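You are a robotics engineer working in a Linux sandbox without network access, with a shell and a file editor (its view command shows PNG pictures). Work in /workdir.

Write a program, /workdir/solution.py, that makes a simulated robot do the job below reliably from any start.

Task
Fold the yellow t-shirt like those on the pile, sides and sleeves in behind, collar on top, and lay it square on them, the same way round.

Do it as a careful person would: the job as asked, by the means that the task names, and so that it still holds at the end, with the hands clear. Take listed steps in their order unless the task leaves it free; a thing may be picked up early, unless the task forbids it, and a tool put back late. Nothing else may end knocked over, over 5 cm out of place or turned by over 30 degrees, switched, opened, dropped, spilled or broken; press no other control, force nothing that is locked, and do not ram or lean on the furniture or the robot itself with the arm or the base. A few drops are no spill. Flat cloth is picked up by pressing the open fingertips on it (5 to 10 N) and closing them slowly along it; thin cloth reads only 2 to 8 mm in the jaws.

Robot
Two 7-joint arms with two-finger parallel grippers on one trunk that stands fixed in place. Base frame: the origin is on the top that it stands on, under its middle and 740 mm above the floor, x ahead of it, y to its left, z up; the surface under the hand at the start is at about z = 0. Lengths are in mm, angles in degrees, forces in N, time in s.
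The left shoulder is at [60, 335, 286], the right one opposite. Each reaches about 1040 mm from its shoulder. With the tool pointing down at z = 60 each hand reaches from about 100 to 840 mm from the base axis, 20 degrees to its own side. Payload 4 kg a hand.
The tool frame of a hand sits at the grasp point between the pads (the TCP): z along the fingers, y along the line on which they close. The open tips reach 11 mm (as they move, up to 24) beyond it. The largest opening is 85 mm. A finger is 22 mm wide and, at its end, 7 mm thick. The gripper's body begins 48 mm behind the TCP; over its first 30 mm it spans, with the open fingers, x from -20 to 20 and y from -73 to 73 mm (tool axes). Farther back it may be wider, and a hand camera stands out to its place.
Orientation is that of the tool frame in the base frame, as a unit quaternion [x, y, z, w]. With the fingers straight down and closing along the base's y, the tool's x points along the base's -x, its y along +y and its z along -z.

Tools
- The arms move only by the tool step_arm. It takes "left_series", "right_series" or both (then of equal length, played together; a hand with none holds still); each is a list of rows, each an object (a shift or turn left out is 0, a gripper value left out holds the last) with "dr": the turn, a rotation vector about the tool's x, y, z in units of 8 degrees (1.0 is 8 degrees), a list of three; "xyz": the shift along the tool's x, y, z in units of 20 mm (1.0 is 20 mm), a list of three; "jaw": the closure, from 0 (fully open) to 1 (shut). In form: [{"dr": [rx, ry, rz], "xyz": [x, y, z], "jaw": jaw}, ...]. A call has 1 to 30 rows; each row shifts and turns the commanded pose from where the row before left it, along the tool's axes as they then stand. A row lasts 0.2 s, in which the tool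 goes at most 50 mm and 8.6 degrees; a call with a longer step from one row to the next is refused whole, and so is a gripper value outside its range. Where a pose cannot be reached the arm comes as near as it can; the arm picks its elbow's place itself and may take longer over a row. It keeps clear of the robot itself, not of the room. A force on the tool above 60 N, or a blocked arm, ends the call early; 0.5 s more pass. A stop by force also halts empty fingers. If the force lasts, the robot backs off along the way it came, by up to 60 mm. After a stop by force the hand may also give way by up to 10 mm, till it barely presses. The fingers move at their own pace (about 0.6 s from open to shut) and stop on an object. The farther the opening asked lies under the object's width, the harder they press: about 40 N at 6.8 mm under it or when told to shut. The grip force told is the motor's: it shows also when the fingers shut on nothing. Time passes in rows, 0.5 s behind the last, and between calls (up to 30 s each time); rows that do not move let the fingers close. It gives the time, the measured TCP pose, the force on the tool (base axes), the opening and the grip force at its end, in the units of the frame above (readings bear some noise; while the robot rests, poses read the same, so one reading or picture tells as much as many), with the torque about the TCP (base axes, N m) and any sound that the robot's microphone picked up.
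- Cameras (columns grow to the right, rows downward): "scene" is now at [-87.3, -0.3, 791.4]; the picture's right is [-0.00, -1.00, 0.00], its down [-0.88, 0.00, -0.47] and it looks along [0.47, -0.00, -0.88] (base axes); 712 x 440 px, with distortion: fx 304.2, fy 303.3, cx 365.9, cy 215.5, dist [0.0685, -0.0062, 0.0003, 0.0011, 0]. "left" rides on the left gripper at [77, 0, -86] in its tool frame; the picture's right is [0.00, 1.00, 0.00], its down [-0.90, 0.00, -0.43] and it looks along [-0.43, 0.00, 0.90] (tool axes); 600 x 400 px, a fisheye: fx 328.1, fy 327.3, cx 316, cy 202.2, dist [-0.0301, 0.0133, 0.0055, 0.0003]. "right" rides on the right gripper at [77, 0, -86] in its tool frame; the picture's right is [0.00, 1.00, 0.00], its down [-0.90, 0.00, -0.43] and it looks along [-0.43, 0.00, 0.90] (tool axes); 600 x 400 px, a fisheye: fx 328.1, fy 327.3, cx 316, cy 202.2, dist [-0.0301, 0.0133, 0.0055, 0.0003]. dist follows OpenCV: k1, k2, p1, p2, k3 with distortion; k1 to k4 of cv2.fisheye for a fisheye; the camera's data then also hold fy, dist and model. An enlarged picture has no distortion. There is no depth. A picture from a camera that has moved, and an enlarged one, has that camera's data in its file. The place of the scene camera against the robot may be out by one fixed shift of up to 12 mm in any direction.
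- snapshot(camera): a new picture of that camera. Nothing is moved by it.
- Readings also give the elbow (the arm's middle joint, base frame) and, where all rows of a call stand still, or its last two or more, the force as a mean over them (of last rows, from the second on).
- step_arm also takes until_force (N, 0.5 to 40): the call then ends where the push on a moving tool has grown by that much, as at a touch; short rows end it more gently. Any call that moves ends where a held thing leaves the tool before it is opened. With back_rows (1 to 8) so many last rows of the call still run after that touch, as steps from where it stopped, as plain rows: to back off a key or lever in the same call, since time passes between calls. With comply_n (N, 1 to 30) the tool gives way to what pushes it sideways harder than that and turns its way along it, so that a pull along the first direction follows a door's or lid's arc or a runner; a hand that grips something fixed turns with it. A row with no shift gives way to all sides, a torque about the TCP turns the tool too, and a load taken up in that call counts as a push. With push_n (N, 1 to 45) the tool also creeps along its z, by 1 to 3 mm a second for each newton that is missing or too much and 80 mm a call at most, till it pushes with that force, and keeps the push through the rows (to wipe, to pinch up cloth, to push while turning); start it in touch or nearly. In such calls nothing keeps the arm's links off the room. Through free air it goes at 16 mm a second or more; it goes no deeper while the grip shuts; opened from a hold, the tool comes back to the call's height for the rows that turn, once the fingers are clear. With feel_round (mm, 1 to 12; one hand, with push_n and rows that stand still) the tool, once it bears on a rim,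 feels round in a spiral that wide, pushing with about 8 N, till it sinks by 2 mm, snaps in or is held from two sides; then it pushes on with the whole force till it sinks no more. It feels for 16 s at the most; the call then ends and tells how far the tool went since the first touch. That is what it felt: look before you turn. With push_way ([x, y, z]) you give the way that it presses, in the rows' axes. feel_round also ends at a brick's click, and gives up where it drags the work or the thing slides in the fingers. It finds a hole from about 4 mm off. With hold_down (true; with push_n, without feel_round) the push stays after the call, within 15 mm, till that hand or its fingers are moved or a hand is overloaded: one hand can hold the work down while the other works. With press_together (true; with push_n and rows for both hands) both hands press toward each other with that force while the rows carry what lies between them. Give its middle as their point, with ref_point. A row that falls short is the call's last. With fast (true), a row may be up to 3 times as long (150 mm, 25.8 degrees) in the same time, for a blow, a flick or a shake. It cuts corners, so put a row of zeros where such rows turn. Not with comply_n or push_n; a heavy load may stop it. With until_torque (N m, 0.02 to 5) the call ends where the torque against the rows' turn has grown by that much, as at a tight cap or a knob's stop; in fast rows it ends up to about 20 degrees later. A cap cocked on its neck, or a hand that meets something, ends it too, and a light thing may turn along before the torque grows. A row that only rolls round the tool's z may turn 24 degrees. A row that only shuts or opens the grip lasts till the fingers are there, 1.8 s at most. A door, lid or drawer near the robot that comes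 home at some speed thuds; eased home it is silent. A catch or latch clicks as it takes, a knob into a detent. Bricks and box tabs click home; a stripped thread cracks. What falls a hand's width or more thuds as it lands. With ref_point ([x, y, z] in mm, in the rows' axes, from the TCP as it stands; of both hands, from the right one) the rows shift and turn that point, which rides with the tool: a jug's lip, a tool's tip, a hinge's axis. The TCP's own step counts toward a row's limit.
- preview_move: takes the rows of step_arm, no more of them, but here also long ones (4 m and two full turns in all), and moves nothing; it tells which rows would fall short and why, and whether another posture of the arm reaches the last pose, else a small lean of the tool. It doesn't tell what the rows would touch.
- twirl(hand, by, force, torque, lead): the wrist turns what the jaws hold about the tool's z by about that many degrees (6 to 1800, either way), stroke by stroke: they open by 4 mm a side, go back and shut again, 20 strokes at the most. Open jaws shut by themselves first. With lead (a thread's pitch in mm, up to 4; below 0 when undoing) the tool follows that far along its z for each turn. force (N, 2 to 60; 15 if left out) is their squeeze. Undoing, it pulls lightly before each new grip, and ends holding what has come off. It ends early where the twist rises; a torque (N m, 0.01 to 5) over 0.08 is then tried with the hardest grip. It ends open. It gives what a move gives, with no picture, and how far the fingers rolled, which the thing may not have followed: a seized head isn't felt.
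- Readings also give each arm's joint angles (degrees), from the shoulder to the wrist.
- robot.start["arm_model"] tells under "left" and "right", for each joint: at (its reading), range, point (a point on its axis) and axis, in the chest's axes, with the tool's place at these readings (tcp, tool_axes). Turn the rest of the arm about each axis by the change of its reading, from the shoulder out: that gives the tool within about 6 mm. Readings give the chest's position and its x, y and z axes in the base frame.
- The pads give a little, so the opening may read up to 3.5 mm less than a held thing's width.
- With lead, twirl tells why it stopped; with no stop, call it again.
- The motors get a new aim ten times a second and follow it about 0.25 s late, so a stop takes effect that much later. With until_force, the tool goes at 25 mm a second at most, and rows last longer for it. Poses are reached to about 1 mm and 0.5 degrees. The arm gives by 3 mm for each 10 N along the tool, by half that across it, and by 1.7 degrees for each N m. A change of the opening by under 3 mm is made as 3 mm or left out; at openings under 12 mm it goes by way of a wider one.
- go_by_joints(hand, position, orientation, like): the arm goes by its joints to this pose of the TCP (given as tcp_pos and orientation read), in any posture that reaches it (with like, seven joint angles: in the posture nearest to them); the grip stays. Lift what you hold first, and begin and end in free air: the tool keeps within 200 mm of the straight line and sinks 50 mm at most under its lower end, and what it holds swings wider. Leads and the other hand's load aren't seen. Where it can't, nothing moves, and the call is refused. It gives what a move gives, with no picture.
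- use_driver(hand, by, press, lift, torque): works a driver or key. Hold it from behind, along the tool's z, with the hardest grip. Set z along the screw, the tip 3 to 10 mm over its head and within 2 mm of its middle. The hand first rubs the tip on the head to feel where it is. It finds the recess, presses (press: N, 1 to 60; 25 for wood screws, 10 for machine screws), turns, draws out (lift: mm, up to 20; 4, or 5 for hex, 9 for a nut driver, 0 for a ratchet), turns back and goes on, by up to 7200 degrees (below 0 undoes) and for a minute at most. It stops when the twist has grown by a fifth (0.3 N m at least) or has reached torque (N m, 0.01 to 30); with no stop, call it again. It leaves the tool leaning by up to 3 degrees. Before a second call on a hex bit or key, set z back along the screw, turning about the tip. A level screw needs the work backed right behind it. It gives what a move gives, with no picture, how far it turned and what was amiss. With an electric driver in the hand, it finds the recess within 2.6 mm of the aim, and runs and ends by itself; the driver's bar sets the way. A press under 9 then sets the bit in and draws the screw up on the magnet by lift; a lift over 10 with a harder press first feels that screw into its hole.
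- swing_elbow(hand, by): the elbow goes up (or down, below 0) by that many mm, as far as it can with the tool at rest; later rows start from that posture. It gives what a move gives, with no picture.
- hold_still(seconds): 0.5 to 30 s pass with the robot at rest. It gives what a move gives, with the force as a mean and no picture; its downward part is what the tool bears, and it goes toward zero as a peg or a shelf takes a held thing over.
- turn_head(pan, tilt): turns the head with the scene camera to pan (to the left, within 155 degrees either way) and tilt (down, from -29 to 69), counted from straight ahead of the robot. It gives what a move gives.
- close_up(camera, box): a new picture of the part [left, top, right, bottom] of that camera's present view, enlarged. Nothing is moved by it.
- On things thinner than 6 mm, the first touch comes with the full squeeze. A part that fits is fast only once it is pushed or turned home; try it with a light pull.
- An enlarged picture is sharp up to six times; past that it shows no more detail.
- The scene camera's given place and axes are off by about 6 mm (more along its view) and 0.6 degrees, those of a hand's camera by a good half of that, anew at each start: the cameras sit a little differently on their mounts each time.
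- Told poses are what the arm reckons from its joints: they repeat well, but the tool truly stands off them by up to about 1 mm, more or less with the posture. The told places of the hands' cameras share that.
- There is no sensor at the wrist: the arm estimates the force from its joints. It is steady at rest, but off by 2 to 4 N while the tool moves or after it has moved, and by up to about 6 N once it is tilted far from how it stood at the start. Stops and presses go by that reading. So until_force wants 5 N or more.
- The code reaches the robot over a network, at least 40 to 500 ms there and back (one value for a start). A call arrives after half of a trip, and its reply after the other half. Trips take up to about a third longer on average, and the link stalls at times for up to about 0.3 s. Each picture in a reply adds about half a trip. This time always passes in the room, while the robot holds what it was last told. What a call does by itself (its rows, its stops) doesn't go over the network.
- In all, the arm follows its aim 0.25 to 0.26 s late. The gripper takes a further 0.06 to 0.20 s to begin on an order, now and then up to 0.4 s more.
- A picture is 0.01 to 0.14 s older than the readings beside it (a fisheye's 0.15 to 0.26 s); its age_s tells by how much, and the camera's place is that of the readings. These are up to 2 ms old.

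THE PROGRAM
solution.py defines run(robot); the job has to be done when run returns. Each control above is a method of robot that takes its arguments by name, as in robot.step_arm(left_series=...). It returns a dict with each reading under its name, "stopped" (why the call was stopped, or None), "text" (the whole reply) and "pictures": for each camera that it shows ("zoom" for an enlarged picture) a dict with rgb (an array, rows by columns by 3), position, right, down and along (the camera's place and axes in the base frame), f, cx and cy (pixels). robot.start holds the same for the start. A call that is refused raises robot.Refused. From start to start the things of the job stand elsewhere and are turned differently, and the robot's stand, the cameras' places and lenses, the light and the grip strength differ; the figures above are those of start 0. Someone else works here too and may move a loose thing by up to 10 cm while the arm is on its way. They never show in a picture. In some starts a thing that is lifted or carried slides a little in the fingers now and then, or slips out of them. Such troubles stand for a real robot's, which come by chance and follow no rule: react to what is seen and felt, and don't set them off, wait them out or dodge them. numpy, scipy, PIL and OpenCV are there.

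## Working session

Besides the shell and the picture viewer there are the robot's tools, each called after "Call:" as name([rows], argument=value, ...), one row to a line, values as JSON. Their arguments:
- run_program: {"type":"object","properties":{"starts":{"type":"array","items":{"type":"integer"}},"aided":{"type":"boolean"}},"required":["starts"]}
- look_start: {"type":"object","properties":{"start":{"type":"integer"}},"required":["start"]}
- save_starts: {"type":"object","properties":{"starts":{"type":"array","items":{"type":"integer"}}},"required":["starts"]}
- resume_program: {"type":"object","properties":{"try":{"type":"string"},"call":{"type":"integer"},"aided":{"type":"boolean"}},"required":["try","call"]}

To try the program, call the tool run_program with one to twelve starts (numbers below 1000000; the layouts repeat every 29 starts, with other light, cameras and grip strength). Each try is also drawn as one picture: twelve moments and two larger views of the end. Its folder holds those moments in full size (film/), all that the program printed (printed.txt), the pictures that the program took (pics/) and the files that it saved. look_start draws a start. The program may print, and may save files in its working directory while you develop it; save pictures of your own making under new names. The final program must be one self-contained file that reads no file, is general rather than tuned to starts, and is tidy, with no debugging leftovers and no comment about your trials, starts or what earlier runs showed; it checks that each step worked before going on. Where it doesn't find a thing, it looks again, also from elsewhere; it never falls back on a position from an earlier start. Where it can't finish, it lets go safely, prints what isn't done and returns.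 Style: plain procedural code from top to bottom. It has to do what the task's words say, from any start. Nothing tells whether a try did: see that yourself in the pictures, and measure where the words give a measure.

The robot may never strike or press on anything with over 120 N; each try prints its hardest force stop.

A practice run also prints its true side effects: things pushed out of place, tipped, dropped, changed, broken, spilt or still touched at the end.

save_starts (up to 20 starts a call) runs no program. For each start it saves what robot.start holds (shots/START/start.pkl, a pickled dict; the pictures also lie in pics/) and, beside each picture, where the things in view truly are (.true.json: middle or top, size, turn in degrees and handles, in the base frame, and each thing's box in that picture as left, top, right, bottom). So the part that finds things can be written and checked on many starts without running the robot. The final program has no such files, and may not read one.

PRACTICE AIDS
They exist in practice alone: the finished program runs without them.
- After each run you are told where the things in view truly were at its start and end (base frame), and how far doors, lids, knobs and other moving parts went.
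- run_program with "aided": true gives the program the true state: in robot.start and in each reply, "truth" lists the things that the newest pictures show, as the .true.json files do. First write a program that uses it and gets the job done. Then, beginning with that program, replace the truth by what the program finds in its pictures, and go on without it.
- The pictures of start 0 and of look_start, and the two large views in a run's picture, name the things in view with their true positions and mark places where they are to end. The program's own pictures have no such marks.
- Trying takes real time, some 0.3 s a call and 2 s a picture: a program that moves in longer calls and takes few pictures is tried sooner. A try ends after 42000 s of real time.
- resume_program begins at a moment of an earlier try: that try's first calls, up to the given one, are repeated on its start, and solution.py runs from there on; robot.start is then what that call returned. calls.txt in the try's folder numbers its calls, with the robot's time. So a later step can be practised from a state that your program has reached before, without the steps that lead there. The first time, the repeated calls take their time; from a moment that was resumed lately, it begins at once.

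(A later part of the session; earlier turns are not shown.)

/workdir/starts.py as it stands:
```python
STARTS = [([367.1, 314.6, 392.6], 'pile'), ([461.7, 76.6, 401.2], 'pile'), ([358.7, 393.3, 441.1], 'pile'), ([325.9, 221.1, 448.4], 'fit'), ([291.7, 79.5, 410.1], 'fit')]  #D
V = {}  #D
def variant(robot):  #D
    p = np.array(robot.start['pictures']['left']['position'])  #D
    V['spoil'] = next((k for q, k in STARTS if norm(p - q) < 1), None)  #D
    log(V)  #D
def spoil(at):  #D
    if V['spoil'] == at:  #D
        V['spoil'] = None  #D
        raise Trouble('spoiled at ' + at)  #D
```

View /workdir/v/b.jpg

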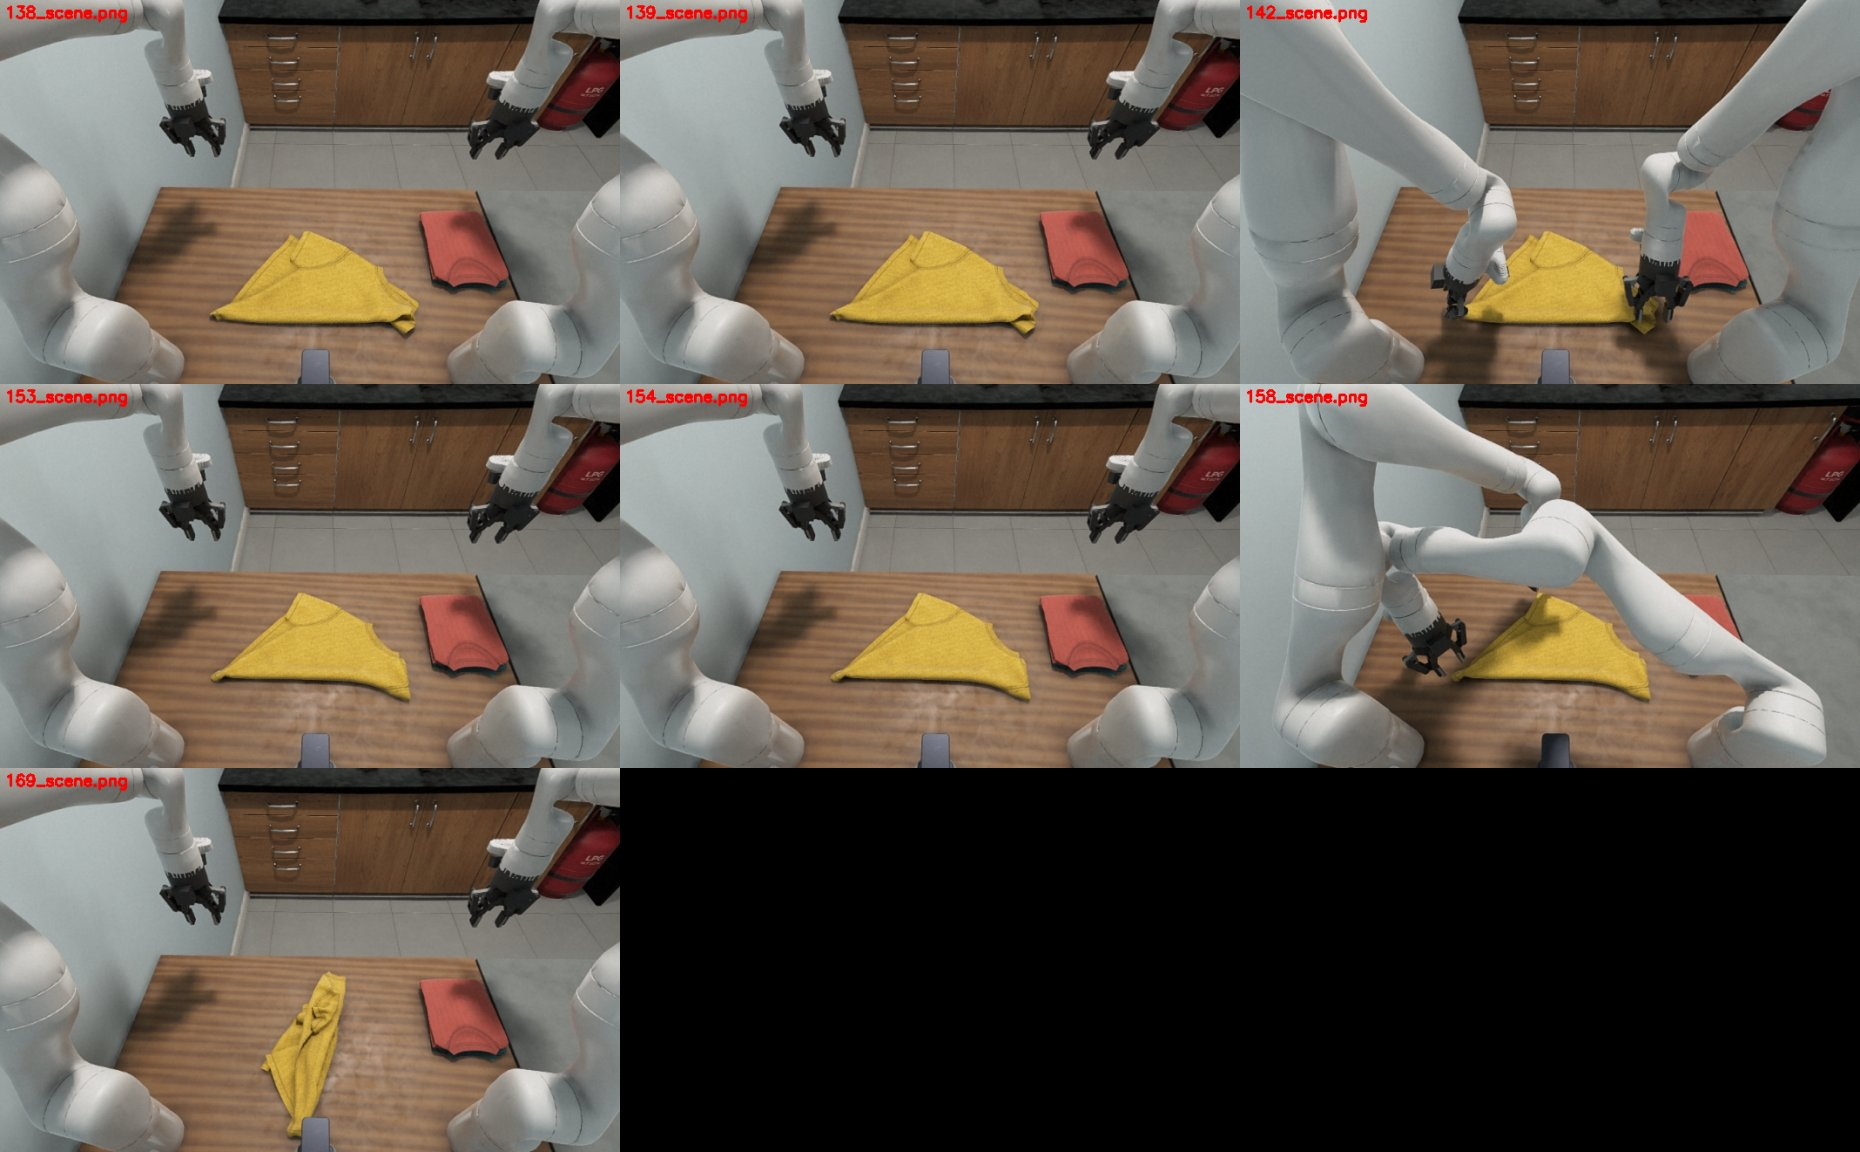

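View /workdir/v/c.jpg

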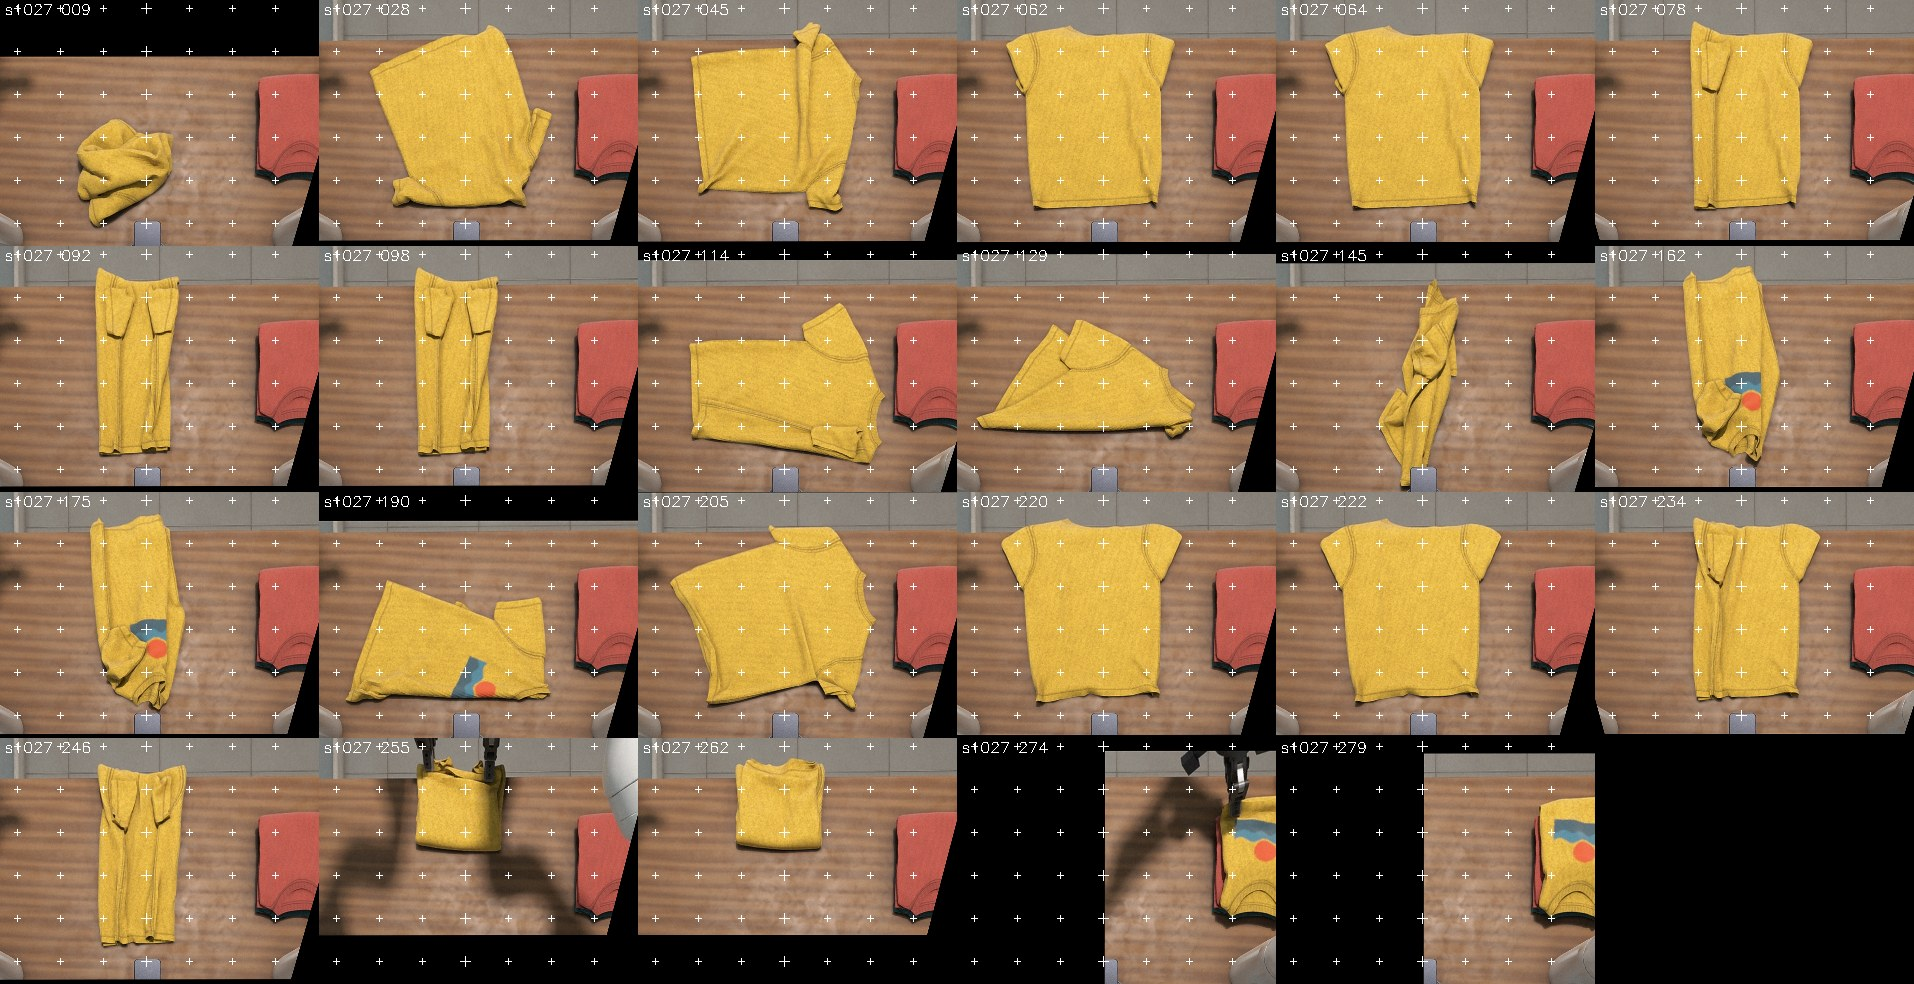

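View /workdir/v/a.jpg

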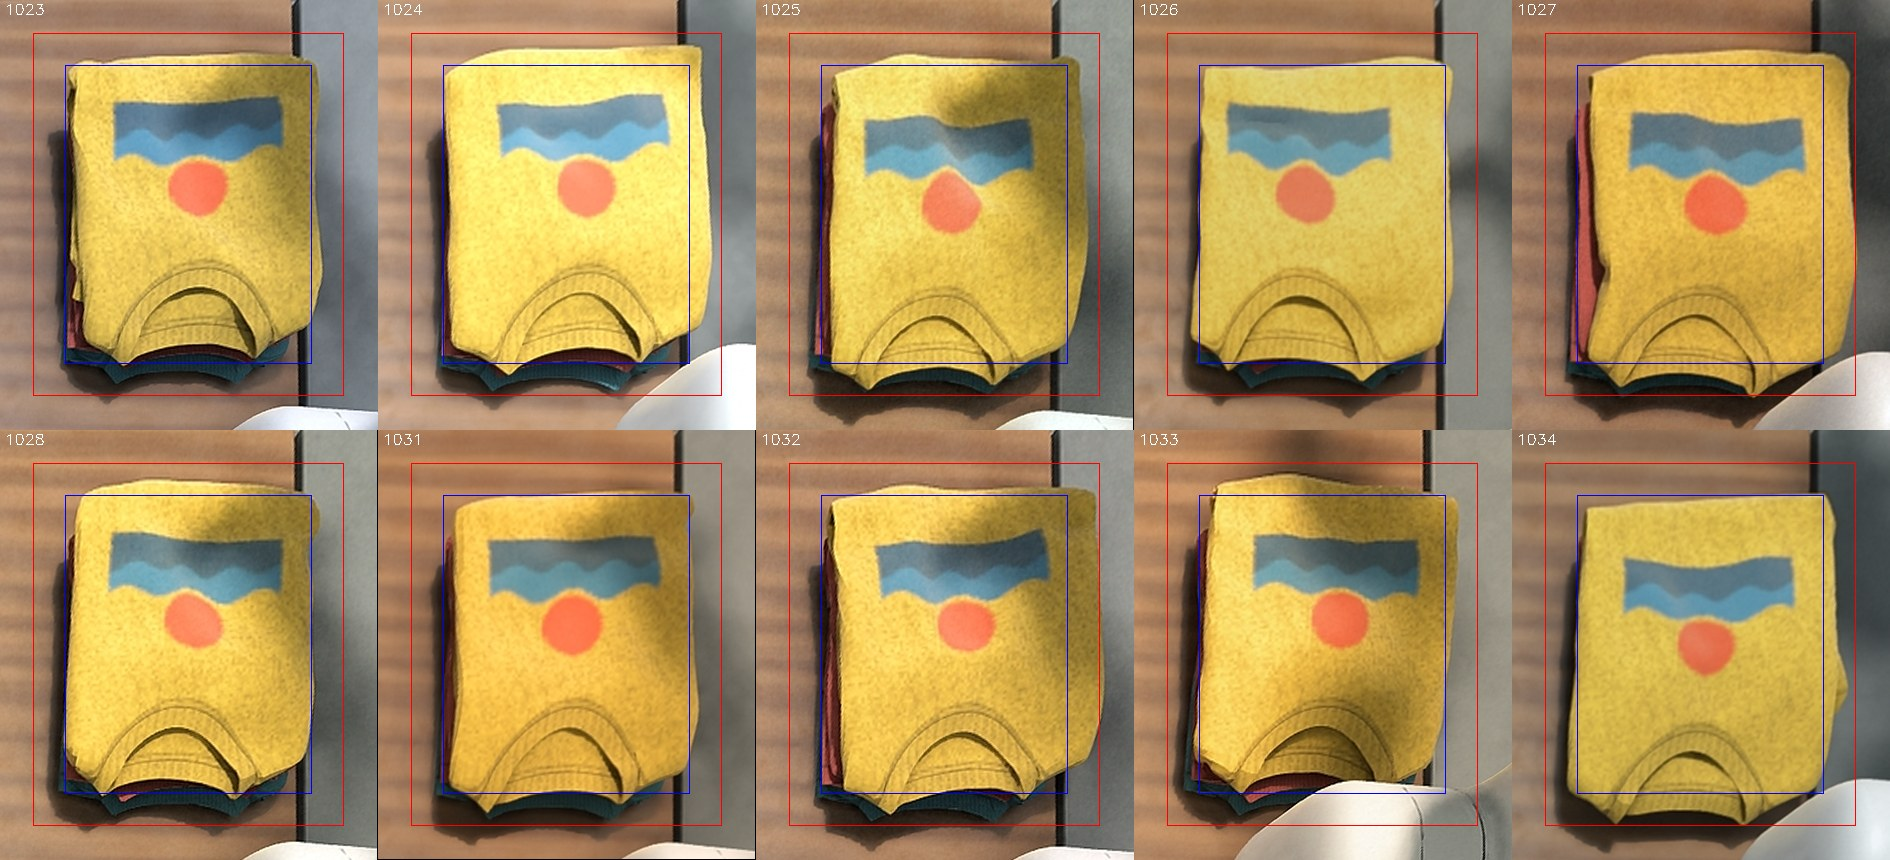

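```bash
cd /workdir; ls; wc -l motion.py sight.py steps.py starts.py solution.py; cat mk.sh; cat steps.py
```

```text
__pycache__
base.py
base_009.py
base_old.py
cols.npy
crop.py
dev.py
ends.py
exp.py
exp_009.py
exp_old.py
fake.py
fake2.py
fake3.py
fin.py
final_candidate.py.txt
flats.pkl
folds.py
hang.py
last.py
lg.sh
mk.sh
mont.py
motion.py
old010
old011
old012
old014
old020
old022
old023
pics
prev.py
res.pkl
rowsof.py
runs
seams.pkl
seq.py
shots
sight.py
sol014.py
solution.py
start0
starts.py
steps.py
t1.py
t10.py
t11.py
t12.py
t13.py
t14.py
t15.py
t16.py
t17.py
t18.py
t19.py
t2.py
t20.py
t21.py
t22.py
t23.py
t24.py
t25.py
t26.py
t27.py
t28.py
t29.py
t3.py
t4.py
t5.py
t6.py
t7.py
t8.py
t9.py
tools.py
ups.py
v
vis.py
  305 motion.py
  279 sight.py
  461 steps.py
   10 starts.py
  997 solution.py
 2052 total
# mk.sh: development build;  mk.sh final: without the lines marked #D
cat motion.py sight.py steps.py starts.py > solution.py
if [ "$1" = final ]; then grep -v '#D$' solution.py > s.tmp && mv s.tmp solution.py; fi


# ---------------------------------------------------------------- looking

HEAD_POSES = ((0, 52), (-25, 52), (25, 52), (0, 66), (-45, 60))


def snapshot(camera):
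    return S['robot'].snapshot(camera=camera)['pictures'][camera]


def shift():
    """What the hands' cameras have found the scene camera to be off by."""
    return np.median(S['shifts'], 0) if S['shifts'] else np.zeros(2)


def corrected(p):
    return {**p, 'position': p['position'] + np.r_[shift(), 0], 'shift': shift()}


def views():
    """Scene pictures: straight ahead first, then from other poses of the head."""
    for pan, tilt in HEAD_POSES:
        if S['head'] != (pan, tilt):
            log('  head', pan, tilt)  #D
            call('turn_head', pan=pan, tilt=tilt)
            S['head'] = pan, tilt
        p = snapshot('scene')
        if 'edge seen' not in S:
            S['edge seen'] = table_edge(p)
        S['edge'] = S['edge seen'] + shift()[0]
        yield corrected(p)


def note_pile(p):
    """Keeps the pile's place and size up to date, and tells whether this picture bears them out."""
    pts = pile_points(p)
    pile = find_pile(pts)
    log('  pile', pile)  #D
    if pile:
        S['pile sizes'].append([pile['width'], pile['length']])
        width, length = np.median(S['pile sizes'], 0)
        if max(abs(pile['width'] - width), abs(pile['length'] - length)) < 8:
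            S['pile'] = {**pile, 'width': width, 'length': length}
            return True
    return 'pile' in S and in_place(S['pile'], pts)


def look_for_pile():
    if not any(note_pile(p) for p in views()):
        raise Trouble('the pile is not to be seen')
    return S['pile']


def look(z):
    """The shirt at the level z, from an enlarged scene picture."""
    for p in views():
        pts = see_shirt(p, z)['points']
        if np.sum(pts[:, 0] < S['edge'] - 4) < 8000:
            continue
        middle, half = (pts.min(0) + pts.max(0)) / 2, np.maximum(np.ptp(pts, axis=0) / 2 + 40, [270, 350])
        uv = project(p, [[*(middle + half * [a, b]), 0] for a in (-1, 1) for b in (-1, 1)])
        box = np.r_[np.maximum(uv.min(0), 0), np.minimum(uv.max(0), np.array(p['rgb'].shape[1::-1]) - 1)]
        S['picture'] = corrected(S['robot'].close_up(camera='scene', box=box.astype(int).tolist())['pictures']['zoom'])
        shirt = see_shirt(S['picture'], z)
        if len(shirt['points']) > len(pts) / 2:
            return shirt
    raise Trouble('the yellow shirt is not to be seen on the table')


def measure(z, span, width, folded, limit=17):
    """Looks at the shirt and checks that it has this width and that nothing sticks out at its folded sides."""
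    pts = look(z)['points']
    f = frame(pts, S['flat']['axis'], span)
    uv = local(f, pts)
    bulge = max([np.percentile(side * uv[:, 0], 99.95) - f['width'] / 2 for side in folded], default=0)
    log('measure', f, 'wanted', round(width), 'bulge', round(bulge), [(np.percentile(uv[abs(uv[:, 1] - v) < 5, 0], [0.5, 99.5]).round().tolist() if np.sum(abs(uv[:, 1] - v) < 5) > 50 else None) for v in (20, 60, 120, 200, 280, 350)])  #D
    if abs(f['width'] - width) > 22 or bulge > (limit if fussy() else 22):
        raise Trouble('the last fold does not lie as it should')
    return f, uv


def sag():
    """How far the edge of the hanging shirt sags between the hands."""
    left, right = S['left'], S['right']
    ys, zs = np.arange(left[1] + 120, right[1] - 120, -2.), np.arange(left[2] + 40, 0, -2.)
    cloth = largest(is_yellow(colours(snapshot('scene'), left[0], ys, zs[:, None])))
    return 2.0 * np.argmax(cloth[:, 85:-85], axis=0).max(initial=0) - 40


def fit_on_pile(limit):
    """By how much the shirt lies off its place, in the pile's axes, and whether it lies neatly: face up, covering the pile,
    in its middle and with no edge seen further than limit from the pile's."""
    pile, shirt = S['pile'], look(PILE_TOP + 18)
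    uv = local(pile, shirt['points'])
    folded_end = local(pile, see_shirt(S['picture'], PILE_TOP + 35)['points'])[:, 1].min()
    beyond = np.r_[uv.max(0) - [pile['width'] / 2, pile['length']], -uv[:, 0].min() - pile['width'] / 2, -folded_end]
    off = np.array([border(uv, 0, 0.78 * pile['length']).mean(), beyond[1] / 2 - 9])
    bare = largest(pile_colour(top_view(S['picture'], PILE_TOP)), 35).any()
    log('fit', off, 'left, collar, right, bend', beyond, 'bare', bare, 'face up', face_up(shirt))  #D
    return off, face_up(shirt) and not bare and abs(off[0]) < limit - 15 and abs(beyond).max() < limit


# ---------------------------------------------------------------- taking hold and letting go

def pinch(plan, gap, inward=None, level=4.0, slope=0):
    """Presses the open fingertips on the cloth and closes them along it; with inward, the finger on that side stays put.
    Gives how far each hand found the cloth from where the scene camera showed it."""
    low, ground, found = {}, {}, {}
    fingertips = [[x, y, tip_reach(gap)] for x in (-11, 11) for y in (-gap / 2, gap / 2)]
    for h in HANDS:
        a = low[h] = plan[h].copy()
        a[:2] += 6 * np.clip(a[4:] / 5, -1, 1) * abs(unit(a[4:]))
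        if inward:
            a[4:] += slope * inward[h]
        a[:2] -= 20 * tool_axis(a)[:2]
        feet = rotation(a).apply(fingertips)
        ground[h] = PILE_TOP * over_pile(a[:2] + feet[:, :2]).any()
        a[2] = 0.8 - feet[:, 2].min()
    travel({h: a + (ground[h] + 80) * UP for h, a in low.items()}, gap)
    for h in HANDS:
        raise_elbow(h)
    if has_moved(snapshot('scene')):
        raise Missed('the shirt has been moved')
    for h in HANDS:
        found[h], agreement = register(snapshot(h), plan[h][:2], ground[h] + level)
        log('  register', h, found[h], round(float(agreement), 2), ground[h])  #D
        if agreement < 0.55 or abs(found[h]).max() > 40:
            raise Missed('the shirt is not where it was seen')
        if agreement > 0.96 and norm(found[h]) < 25:
            S['shifts'].append(S['picture']['shift'] + found[h])
        low[h][:2] += found[h]
    # Where a finger may come down on the pile, the hand stops above its top and feels its way down.
    spare = {h: (PILE_TOP + 12) * over_pile(tips(a)[:2], gap / 2 + 20) for h, a in low.items()}
    move({h: [a + (spare[h] + z) * UP for z in (20, 7, 0)] for h, a in low.items()})
    for h in HANDS:
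        for z in np.arange(spare[h] - 4, -1, -4):
            if push(h) < 6:
                move({h: [low[h] + z * UP]})
    show('pressed')  #D
    # The tips reach further as they close, so the hand rises to keep their push even.
    paths, gaps = {}, np.linspace(gap, 0, 5)[1:]
    for h in HANDS:
        ease = np.clip((push(h) - 8) * 0.3, -1.5, 10)
        rise = [max(tip_reach(g), tip_reach(gaps[0]) + 1.05 * i) - tip_reach(gap) + ease for i, g in enumerate(gaps)]
        rise += [rise[-1] + z for z in (1.05, 2.1, 9)]
        way = np.r_[inward[h] * (gap / 2 - 2), 0, 0, 0, 0] if inward else np.zeros(6)
        paths[h] = [S[h] + z * UP + way * min(1, (i + 1) / 4) for i, z in enumerate(rise)]
    play(paths, dict(enumerate(gaps)))
    show('pinched')  #D
    if not all(holds(h) for h in HANDS):
        raise Missed('the fingers did not catch the cloth')
    return found


def carry(goals, step=48.0):
    move(goals, step=step)
    if not all(holds(h) for h in HANDS):
        raise Trouble('the cloth has slipped out of a hand')


def release(way, gap, hands=HANDS):
    """Opens the jaws, draws them off the cloth by way and parks the hands."""
    def place(h, stage):
        out, up, upright = stage
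        return tips(S[h]) + np.r_[np.multiply(way, out), min(up, max(30, 230 - S[h][2]))], S[h][3], S[h][4:] * (1 - upright)

    stages = [(0, 1.1, 0), (0, 2.2, 0), (.4, 3.3, 0), (.8, 6, 0), (1, 25, 0), (1, 125, .4)]
    move(course(hands, place, stages), gap, strict=False)
    park(hands)
    show('clear')  #D


def work_place(span=300, side=1):
    """y at which cloth of this width is laid out: clear of the pile, with its edge on this side in reach of both hands."""
    return max(S['pile']['origin'][1] + max(360, 145 + span / 2), side * min(10, 160 - span / 2))


def let_go():
    """After a failed step: lays what is still held down in the middle of the table and parks the hands."""
    for h in HANDS:
        sync(h)
    held = [h for h in HANDS if holds(h) and S[h][2] > 70]
    free = [h for h in HANDS if h not in held]
    if free:
        release([0, 0], 50, free)
    if held:
        middle, z = np.mean([S[h][:2] for h in held], 0), max(330, *(S[h][2] for h in held))
        y = work_place()
        stages = [(*middle, z), (440, y, z), (360, y, 200), (200, y, 50)]
        move(course(held, lambda h, p: (p + np.r_[S[h][:2] - middle, 0], S[h][3], np.zeros(2)), stages), strict=False)
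        release([0, 0], 50, held)


# ---------------------------------------------------------------- spreading the shirt out

def corner_pairs(shirt, hem):
    """The pairs of corners that the shirt may be held by, as (kind, left hand's, right hand's, cost). The hem is the best."""
    pts = shirt['points']
    hull = cv2.convexHull(pts[pts[:, 0] < S['edge'] - 4].astype(np.float32))[:, 0].astype(float)
    a, b = hull[list(np.unravel_index(np.argmax(norm(hull[:, None] - hull)), (len(hull),) * 2))]
    c = hull[np.argmax(abs((hull - a) @ left_of(b - a)))]
    pairs = [('ends', *ends[::order], cost) for *ends, cost in ((a, b, 400), (a, c, 700), (b, c, 700)) for order in (1, -1)]
    if hem:
        way = unit(hem[1] - hem[0])
        row = [farthest(hull, left_of(way) - way), *hem, farthest(hull, left_of(way) + way)][::-1 if face_up(shirt) else 1]
        pairs += [('hem on the right', *row[:2], 260), ('hem on the left', *row[2:], 110)]
        if 0.81 < norm(hem[1] - hem[0]) / (2 * BODY[0, 0]) < 1.1:
            pairs.append(('hem', *row[1:3], 0))
    return [pair for pair in pairs if norm(pair[1] - pair[2]) > 100]


def plan_hold(pts, kind, a, b):
    """Plans a pinch of corner a by the left hand and of corner b by the right.
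    The hem is pinched across the side seams, any other corner from both its edges."""
    way, turn = unit(b - a), wrap(90 - bearing(a - b))
    camera, grips = S['picture']['position'], {}
    inward = {h: SIDE[h] * way for h in HANDS} if kind == 'hem' else None
    for h, corner in zip(HANDS, (a, b)):
        if inward:
            spot, across, then = corner + 14 * (inward[h] + left_of(way)), bearing(left_of(way)), turn
        else:
            away = norm(pts - corner)
            into = unit(pts[away < away.min() + 45].mean(0) - corner)
            spot, across, then = corner + 16 * into, bearing(into), turn + wrap(-90 * SIDE[h] - bearing(into) - turn)
        raised = spot + (camera[:2] - spot) * PILE_TOP / camera[2]
        grips[h] = raised if over_pile(raised) else spot, across, then
    plan, cost = plan_pinch(grips, 10 if inward else 40)
    overhang = max(0, max(plan[h][0] for h in HANDS) - S['edge'] + 18)
    crossed_arms = max(0, abs(turn) - 105)
    cost += 0.3 * abs(turn) + 15 * crossed_arms + 30 * overhang
    return cost, plan, {h: plan[h][3] + grips[h][2] for h in HANDS}, inward


def spread_out(kind, yaws):
    """Lifts the shirt, lets it hang beyond the table's far edge and draws it back over that edge.
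    Held by one side, the hem's hand lags and the shirt drifts away from the hem, which else would flap under.
    Gives where the held corners and the middle of the hem are laid down."""
    left, right = tips(S['left'])[:2], tips(S['right'])[:2]
    start, edge = 90 + wrap(bearing(left - right) - 90), S['edge']
    side = {'hem on the left': 1, 'hem on the right': -1}.get(kind, 0)
    slack, splay = (9, 0) if kind == 'hem' else (20, 35) if side else (25, 35)
    span = norm(left - right) + slack
    y = work_place(span, side or 1)
    drift = max(90 * side, work_place(span) - y)

    def rising(h, z, k):
        middle = (left + right) / 2 * (1 - k) + np.array([470, y + drift]) * k
        p = middle + SIDE[h] * heading(start + (90 - start) * k) * (norm(left - right) * (1 - k) + span * k) / 2
        return aim(h, [*p, z], S[h][3] * (1 - k) + yaws[h] * k, S[h][4:] * (1 - k))

    def level(h, x, z, lag, done):
        p = np.array([x, y + SIDE[h] * span / 2 + drift * (1 - done), z]) + np.multiply(lag, side == SIDE[h])
        return aim(h, p, yaws[h] + done * splay * SIDE[h])

    carry({h: [rising(h, z, k) for z, k in ((106, 0), (266, .33), (386, .67), (456, 1))] for h in HANDS})
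    show('lifted')  #D
    if kind == 'hem': spoil('hang')  #D
    if kind == 'ends' and span < 400:
        span += np.clip(sag() - 15, 0, 40)
    clear_of_shoulder = 135 + np.clip(y + span / 2 - 235, 0, 70) - 55 * (side > 0)
    x, behind = max(120, clear_of_shoulder, edge - 390), (55, 0, 0)
    stages = [(edge + 70, 436, (0, 0, -75), 0), (edge + 50, 136, (15, 0, -70), 0), (edge - 80, 60, behind, .3),
              (x + 28, 50, behind, 1), (x, 14, behind, 1)]
    carry({h: [level(h, *stage) for stage in stages] for h in HANDS})
    show('laid')  #D
    corners = np.array([tips(S[h])[:2] for h in HANDS])
    release([-10, 0], 50)
    return corners, None if kind == 'ends' else corners.mean(0) + [160 * abs(side), side * (span / 2 + 30)]


def unfold():
    """Takes the shirt by two corners and spreads it, by better corners each time, till it lies flat."""
    if 'pile' not in S:
        look_for_pile()
    expected = None
    while True:
        note_pile(next(views()))
        shirt = look(4)
        hem, rolled = find_hem(shirt, expected)
        S['flat'] = lies_flat(shirt, hem)
        if S['flat']:
            return
        options = []
        for kind, a, b, cost in corner_pairs(shirt, hem):
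            effort, *hold = plan_hold(shirt['points'], kind, a, b)
            again = all(norm(S['corners'] - corner).min() < 70 for corner in (a, b))
            in_vain = kind == 'hem' if rolled and fussy() else again
            log('  option', kind, a, b, round(cost + effort), again, in_vain)  #D
            options.append((cost + effort + 500 * in_vain, kind, np.array([a, b]), *hold))
        if not options or S['holds left'] == 0:
            raise Trouble('the shirt does not come to lie flat')
        _, kind, S['corners'], plan, yaws, inward = min(options, key=lambda option: option[0])
        log('chosen', kind.replace('hem on the ', 'side_'), plan, yaws)  #D
        S['holds left'] -= 1
        pinch(plan, 40 if inward else 50, inward)
        S['corners'], expected = spread_out(kind, yaws)


# ---------------------------------------------------------------- folding and stacking

def pinch_edge(f, spots, inward, gap, slack, level=4.0, slope=0):
    """Pinches an edge of the shirt at these spots in its own axes, with the jaws closing toward inward."""
    plan, cost = plan_pinch({h: (world(f, spots[h]), bearing(left_of(inward)), 0) for h in HANDS}, slack)
    log('edge', spots, plan, round(cost))  #D
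    if cost > 400:
        raise Trouble('the shirt lies out of easy reach')
    return pinch(plan, gap, {h: inward for h in HANDS}, level, slope)


def turn_over(travels, inward, leans, level, stretch=0):
    """Carries the held edge over in a low arc, each hand by its own distance; stretch keeps it taut on the way."""
    apart = stretch * unit(S['left'][:2] - S['right'][:2])

    def place(h, k):
        arc = 1 - abs(2 * k - 1) ** 1.6
        p = tips(S[h])[:2] + inward * travels[h] * k + SIDE[h] * apart * arc
        return np.r_[p, level + 0.4 * (travels[h] + 10) * arc], S[h][3], S[h][4:] * (1 - k) - inward * leans[h] * k

    carry(course(HANDS, place, np.linspace(.1, 1, 10)))
    show('over')  #D


def fold_side(side):
    """Folds the left (1) or, after it, the right (-1) side with its sleeve onto the back.
    The creases lie evenly about the collar and draw in toward the hem, which is to end up hidden."""
    flat, width, taper, gap = S['flat'], S['pile']['width'], 10, 30
    f, uv = measure(6, 200, flat['width'], []) if side > 0 else measure(6, 200, (flat['width'] + width - taper) / 2, [1])
    uv = uv[world(f, uv)[:, 0] < S['edge'] - 25] * [side, 1]
    far, near = HANDS[::side]
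    inward = -side * left_of(f['axis'])
    shoulder = uv[(uv[:, 1] > 270) & (uv[:, 1] < 380)]
    if len(shoulder) == 0:
        raise Trouble('the sleeves do not lie on the table')
    sleeve = shoulder[np.argmax(shoulder[:, 0] - 0.15 * abs(shoulder[:, 1] - 345))]
    above_hem = border(uv, 1, f['width'] / 2 - 22, 6)[0] + 45
    across = border(uv, 0, above_hem)
    if side > 0:
        creases = {far: flat['collar aside'] + width / 2, near: across.mean() + width / 2 - taper}
    else:
        creases = {far: border(uv, 0, 320, 30)[0] + width + 3, near: across[0] + width - 2 * taper + 1}
    edge = {far: sleeve, near: np.array([across[1], above_hem])}
    found = pinch_edge(f, {h: (edge[h] - [gap / 2 - 5, 0]) * [side, 1] for h in HANDS}, inward, gap, 15)
    travels = {h: 2 * (world(f, [side * creases[h], 0]) + found[h] - tips(S[h])[:2]) @ inward - 10 for h in HANDS}
    turn_over(travels, inward, {far: 35, near: 0}, 14, 5)
    release(30 * inward, 30)


def end_spots(uv, from_side, from_end):
    """Where the hands take the near end of the folded strip."""
    across = dict(zip(HANDS[::-1], border(uv, 0, from_side + 7) + [from_side, -from_side]))
    return {h: (u, border(uv, 1, u)[0] + from_end) for h, u in across.items()}


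def fold_up():
    """Lays the hem onto the shoulders. The bend is set short of the pile's length, since lifting it rolls it toward the hem."""
    f, uv = measure(8, 360, S['pile']['width'] - 7, [1, -1], 15)
    spoil('strip')  #D
    spots, bend = end_spots(uv, 20, 14), S['flat']['length'] - S['pile']['length'] + 10
    found = pinch_edge(f, spots, f['axis'], 40, 15, 9, 4)
    travels = {h: 2 * (bend - local(f, tips(S[h])[:2] - found[h])[1]) - 50 for h in HANDS}
    turn_over(travels, f['axis'], {h: 35 for h in HANDS}, 22)
    uv = local(f, look(10)['points'])
    pull = {h: np.clip(2 * (bend - border(uv, 1, spots[h][0])[0]) - 6, -5, 60) for h in HANDS}
    log('bend', bend, pull)  #D
    carry(course(HANDS, lambda h, k: (tips(S[h]) + np.r_[k * pull[h] * f['axis'], 0], S[h][3], S[h][4:]), (.5, 1)))
    release(30 * f['axis'], 30)


def way_onto_pile(pile, offset):
    """Goals that lower the hanging shirt onto the pile's collar end, with this offset, and lay it out toward the folded end."""
    apart = tips(S['left'])[:2] - tips(S['right'])[:2]
    hang, turn = pile['length'] - 25, wrap(bearing(-pile['axis']) + 90 - bearing(apart))
    if abs(turn) > 60:
        raise Trouble("the hands cannot turn the shirt the pile's way round")

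    def place(h, stage):
        v, z, lean, k = stage
        at = {g: np.r_[world(pile, [k * offset[0] - SIDE[g] * norm(apart) / 2, v + offset[1]]), PILE_TOP + z] for g in HANDS}
        lean = pile['axis'] * lean
        if h == 'right':
            # The cloth hangs straight if this hand leans against the lean that the other needs for its reach.
            lean[1] += min(20, lean[1] - aim('left', at['left'], 0, lean)[5])
        return at[h], S[h][3] + turn, lean

    return course(HANDS, place, [(hang + 45, hang + 52, 22, 1), (hang + 45, hang + 27, 22, 1), (hang + 30, hang + 2, 22, 1),
                                 (50, 47, 34, .2), (20, 24, 40, 0)])


def stack():
    """Takes the folded shirt by its bend and lays it on the pile, which turns it collar up.
    Where it does not lie neatly, it is lifted off again before the hands let go."""
    f, uv = measure(14, 160, look_for_pile()['width'] + 3, [1, -1], 9)
    if not -55 < f['length'] - S['pile']['length'] < 35:
        raise Trouble('the hem does not lie on the shoulders')
    pinch_edge(f, end_spots(uv, 26, 12), f['axis'], 36, 10, 14, 10)
    hang = S['pile']['length'] - 25
    carry(course(HANDS, lambda h, s: (np.r_[tips(S[h])[:2] + s[0] * f['axis'], s[1]], S[h][3], S[h][4:] / 2),
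                 [(0.3 * hang, 0.6 * hang), (0.4 * hang, hang + 90)]))
    show('up')  #D
    spoil('up')  #D
    lifted, offset = {h: S[h] for h in HANDS}, np.zeros(2)
    for tries_left in (2, 1, 0):
        pile = look_for_pile()
        goals = way_onto_pile(pile, offset)
        carry({h: g[:1] for h, g in goals.items()}, 35)
        show('across')  #D
        carry({h: g[1:] for h, g in goals.items()}, 30)
        show('stacked')  #D
        off, neat = fit_on_pile(33)
        if V['spoil'] == 'fit': neat = False; V['spoil'] = V['spoil'] if tries_left else None  #D
        if neat or (tries_left == 0 and not fussy()):
            release(-45 * pile['axis'], 34)
            return
        offset = np.clip(offset - off, [-35, -14], [35, 14])
        carry({h: g[-2::-1] + [lifted[h]] for h, g in goals.items()}, 30)
    raise Trouble('the shirt, as it is folded, does not fit the pile')


def check_pile():
    """Looks once more, with the hands clear."""
    _, neat = fit_on_pile(40)
    move({'right': [aim('right', [*world(S['pile'], [0, 100]), 346], 0)]}, 85); snapshot('right'); park(['right'])  #D
    spoil('pile')  #D
    if not neat:
        raise Trouble('the shirt does not lie neatly on the pile')


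STEPS = (('spreading the shirt out', unfold),
         ('folding its left side in', lambda: fold_side(1)),
         ('folding its right side in', lambda: fold_side(-1)),
         ('folding its hem up', fold_up),
         ('laying it on the pile', stack),
         ('confirming that it lies neatly there', check_pile))


def run(robot):
    S.clear()
    S.update({'robot': robot, 'last': robot.start, 'head': None, 'shifts': [], 'pile sizes': [],
              'corners': np.zeros((1, 2)), 'holds left': 24})
    S['t0'] = time.time(); variant(robot)  #D
    for h in HANDS:
        sync(h)
    park(HANDS)
    done = 0
    for _ in range(9):
        try:
            while done < len(STEPS):
                STEPS[done][1]()
                done += 1
            print('Done: the yellow shirt lies folded on the pile, collar up.')
            return
        except Trouble as trouble:
            print(f'Trouble in {STEPS[done][0]}: {trouble}')
            log('TROUBLE', trouble); show('end'); snapshot('scene')  #D
            let_go()
            if not isinstance(trouble, Missed):
                if S['holds left'] < 3:
                    break
                done = 0
    print('Not done: ' + ', '.join(name for name, _ in STEPS[done:]) + '.')
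```

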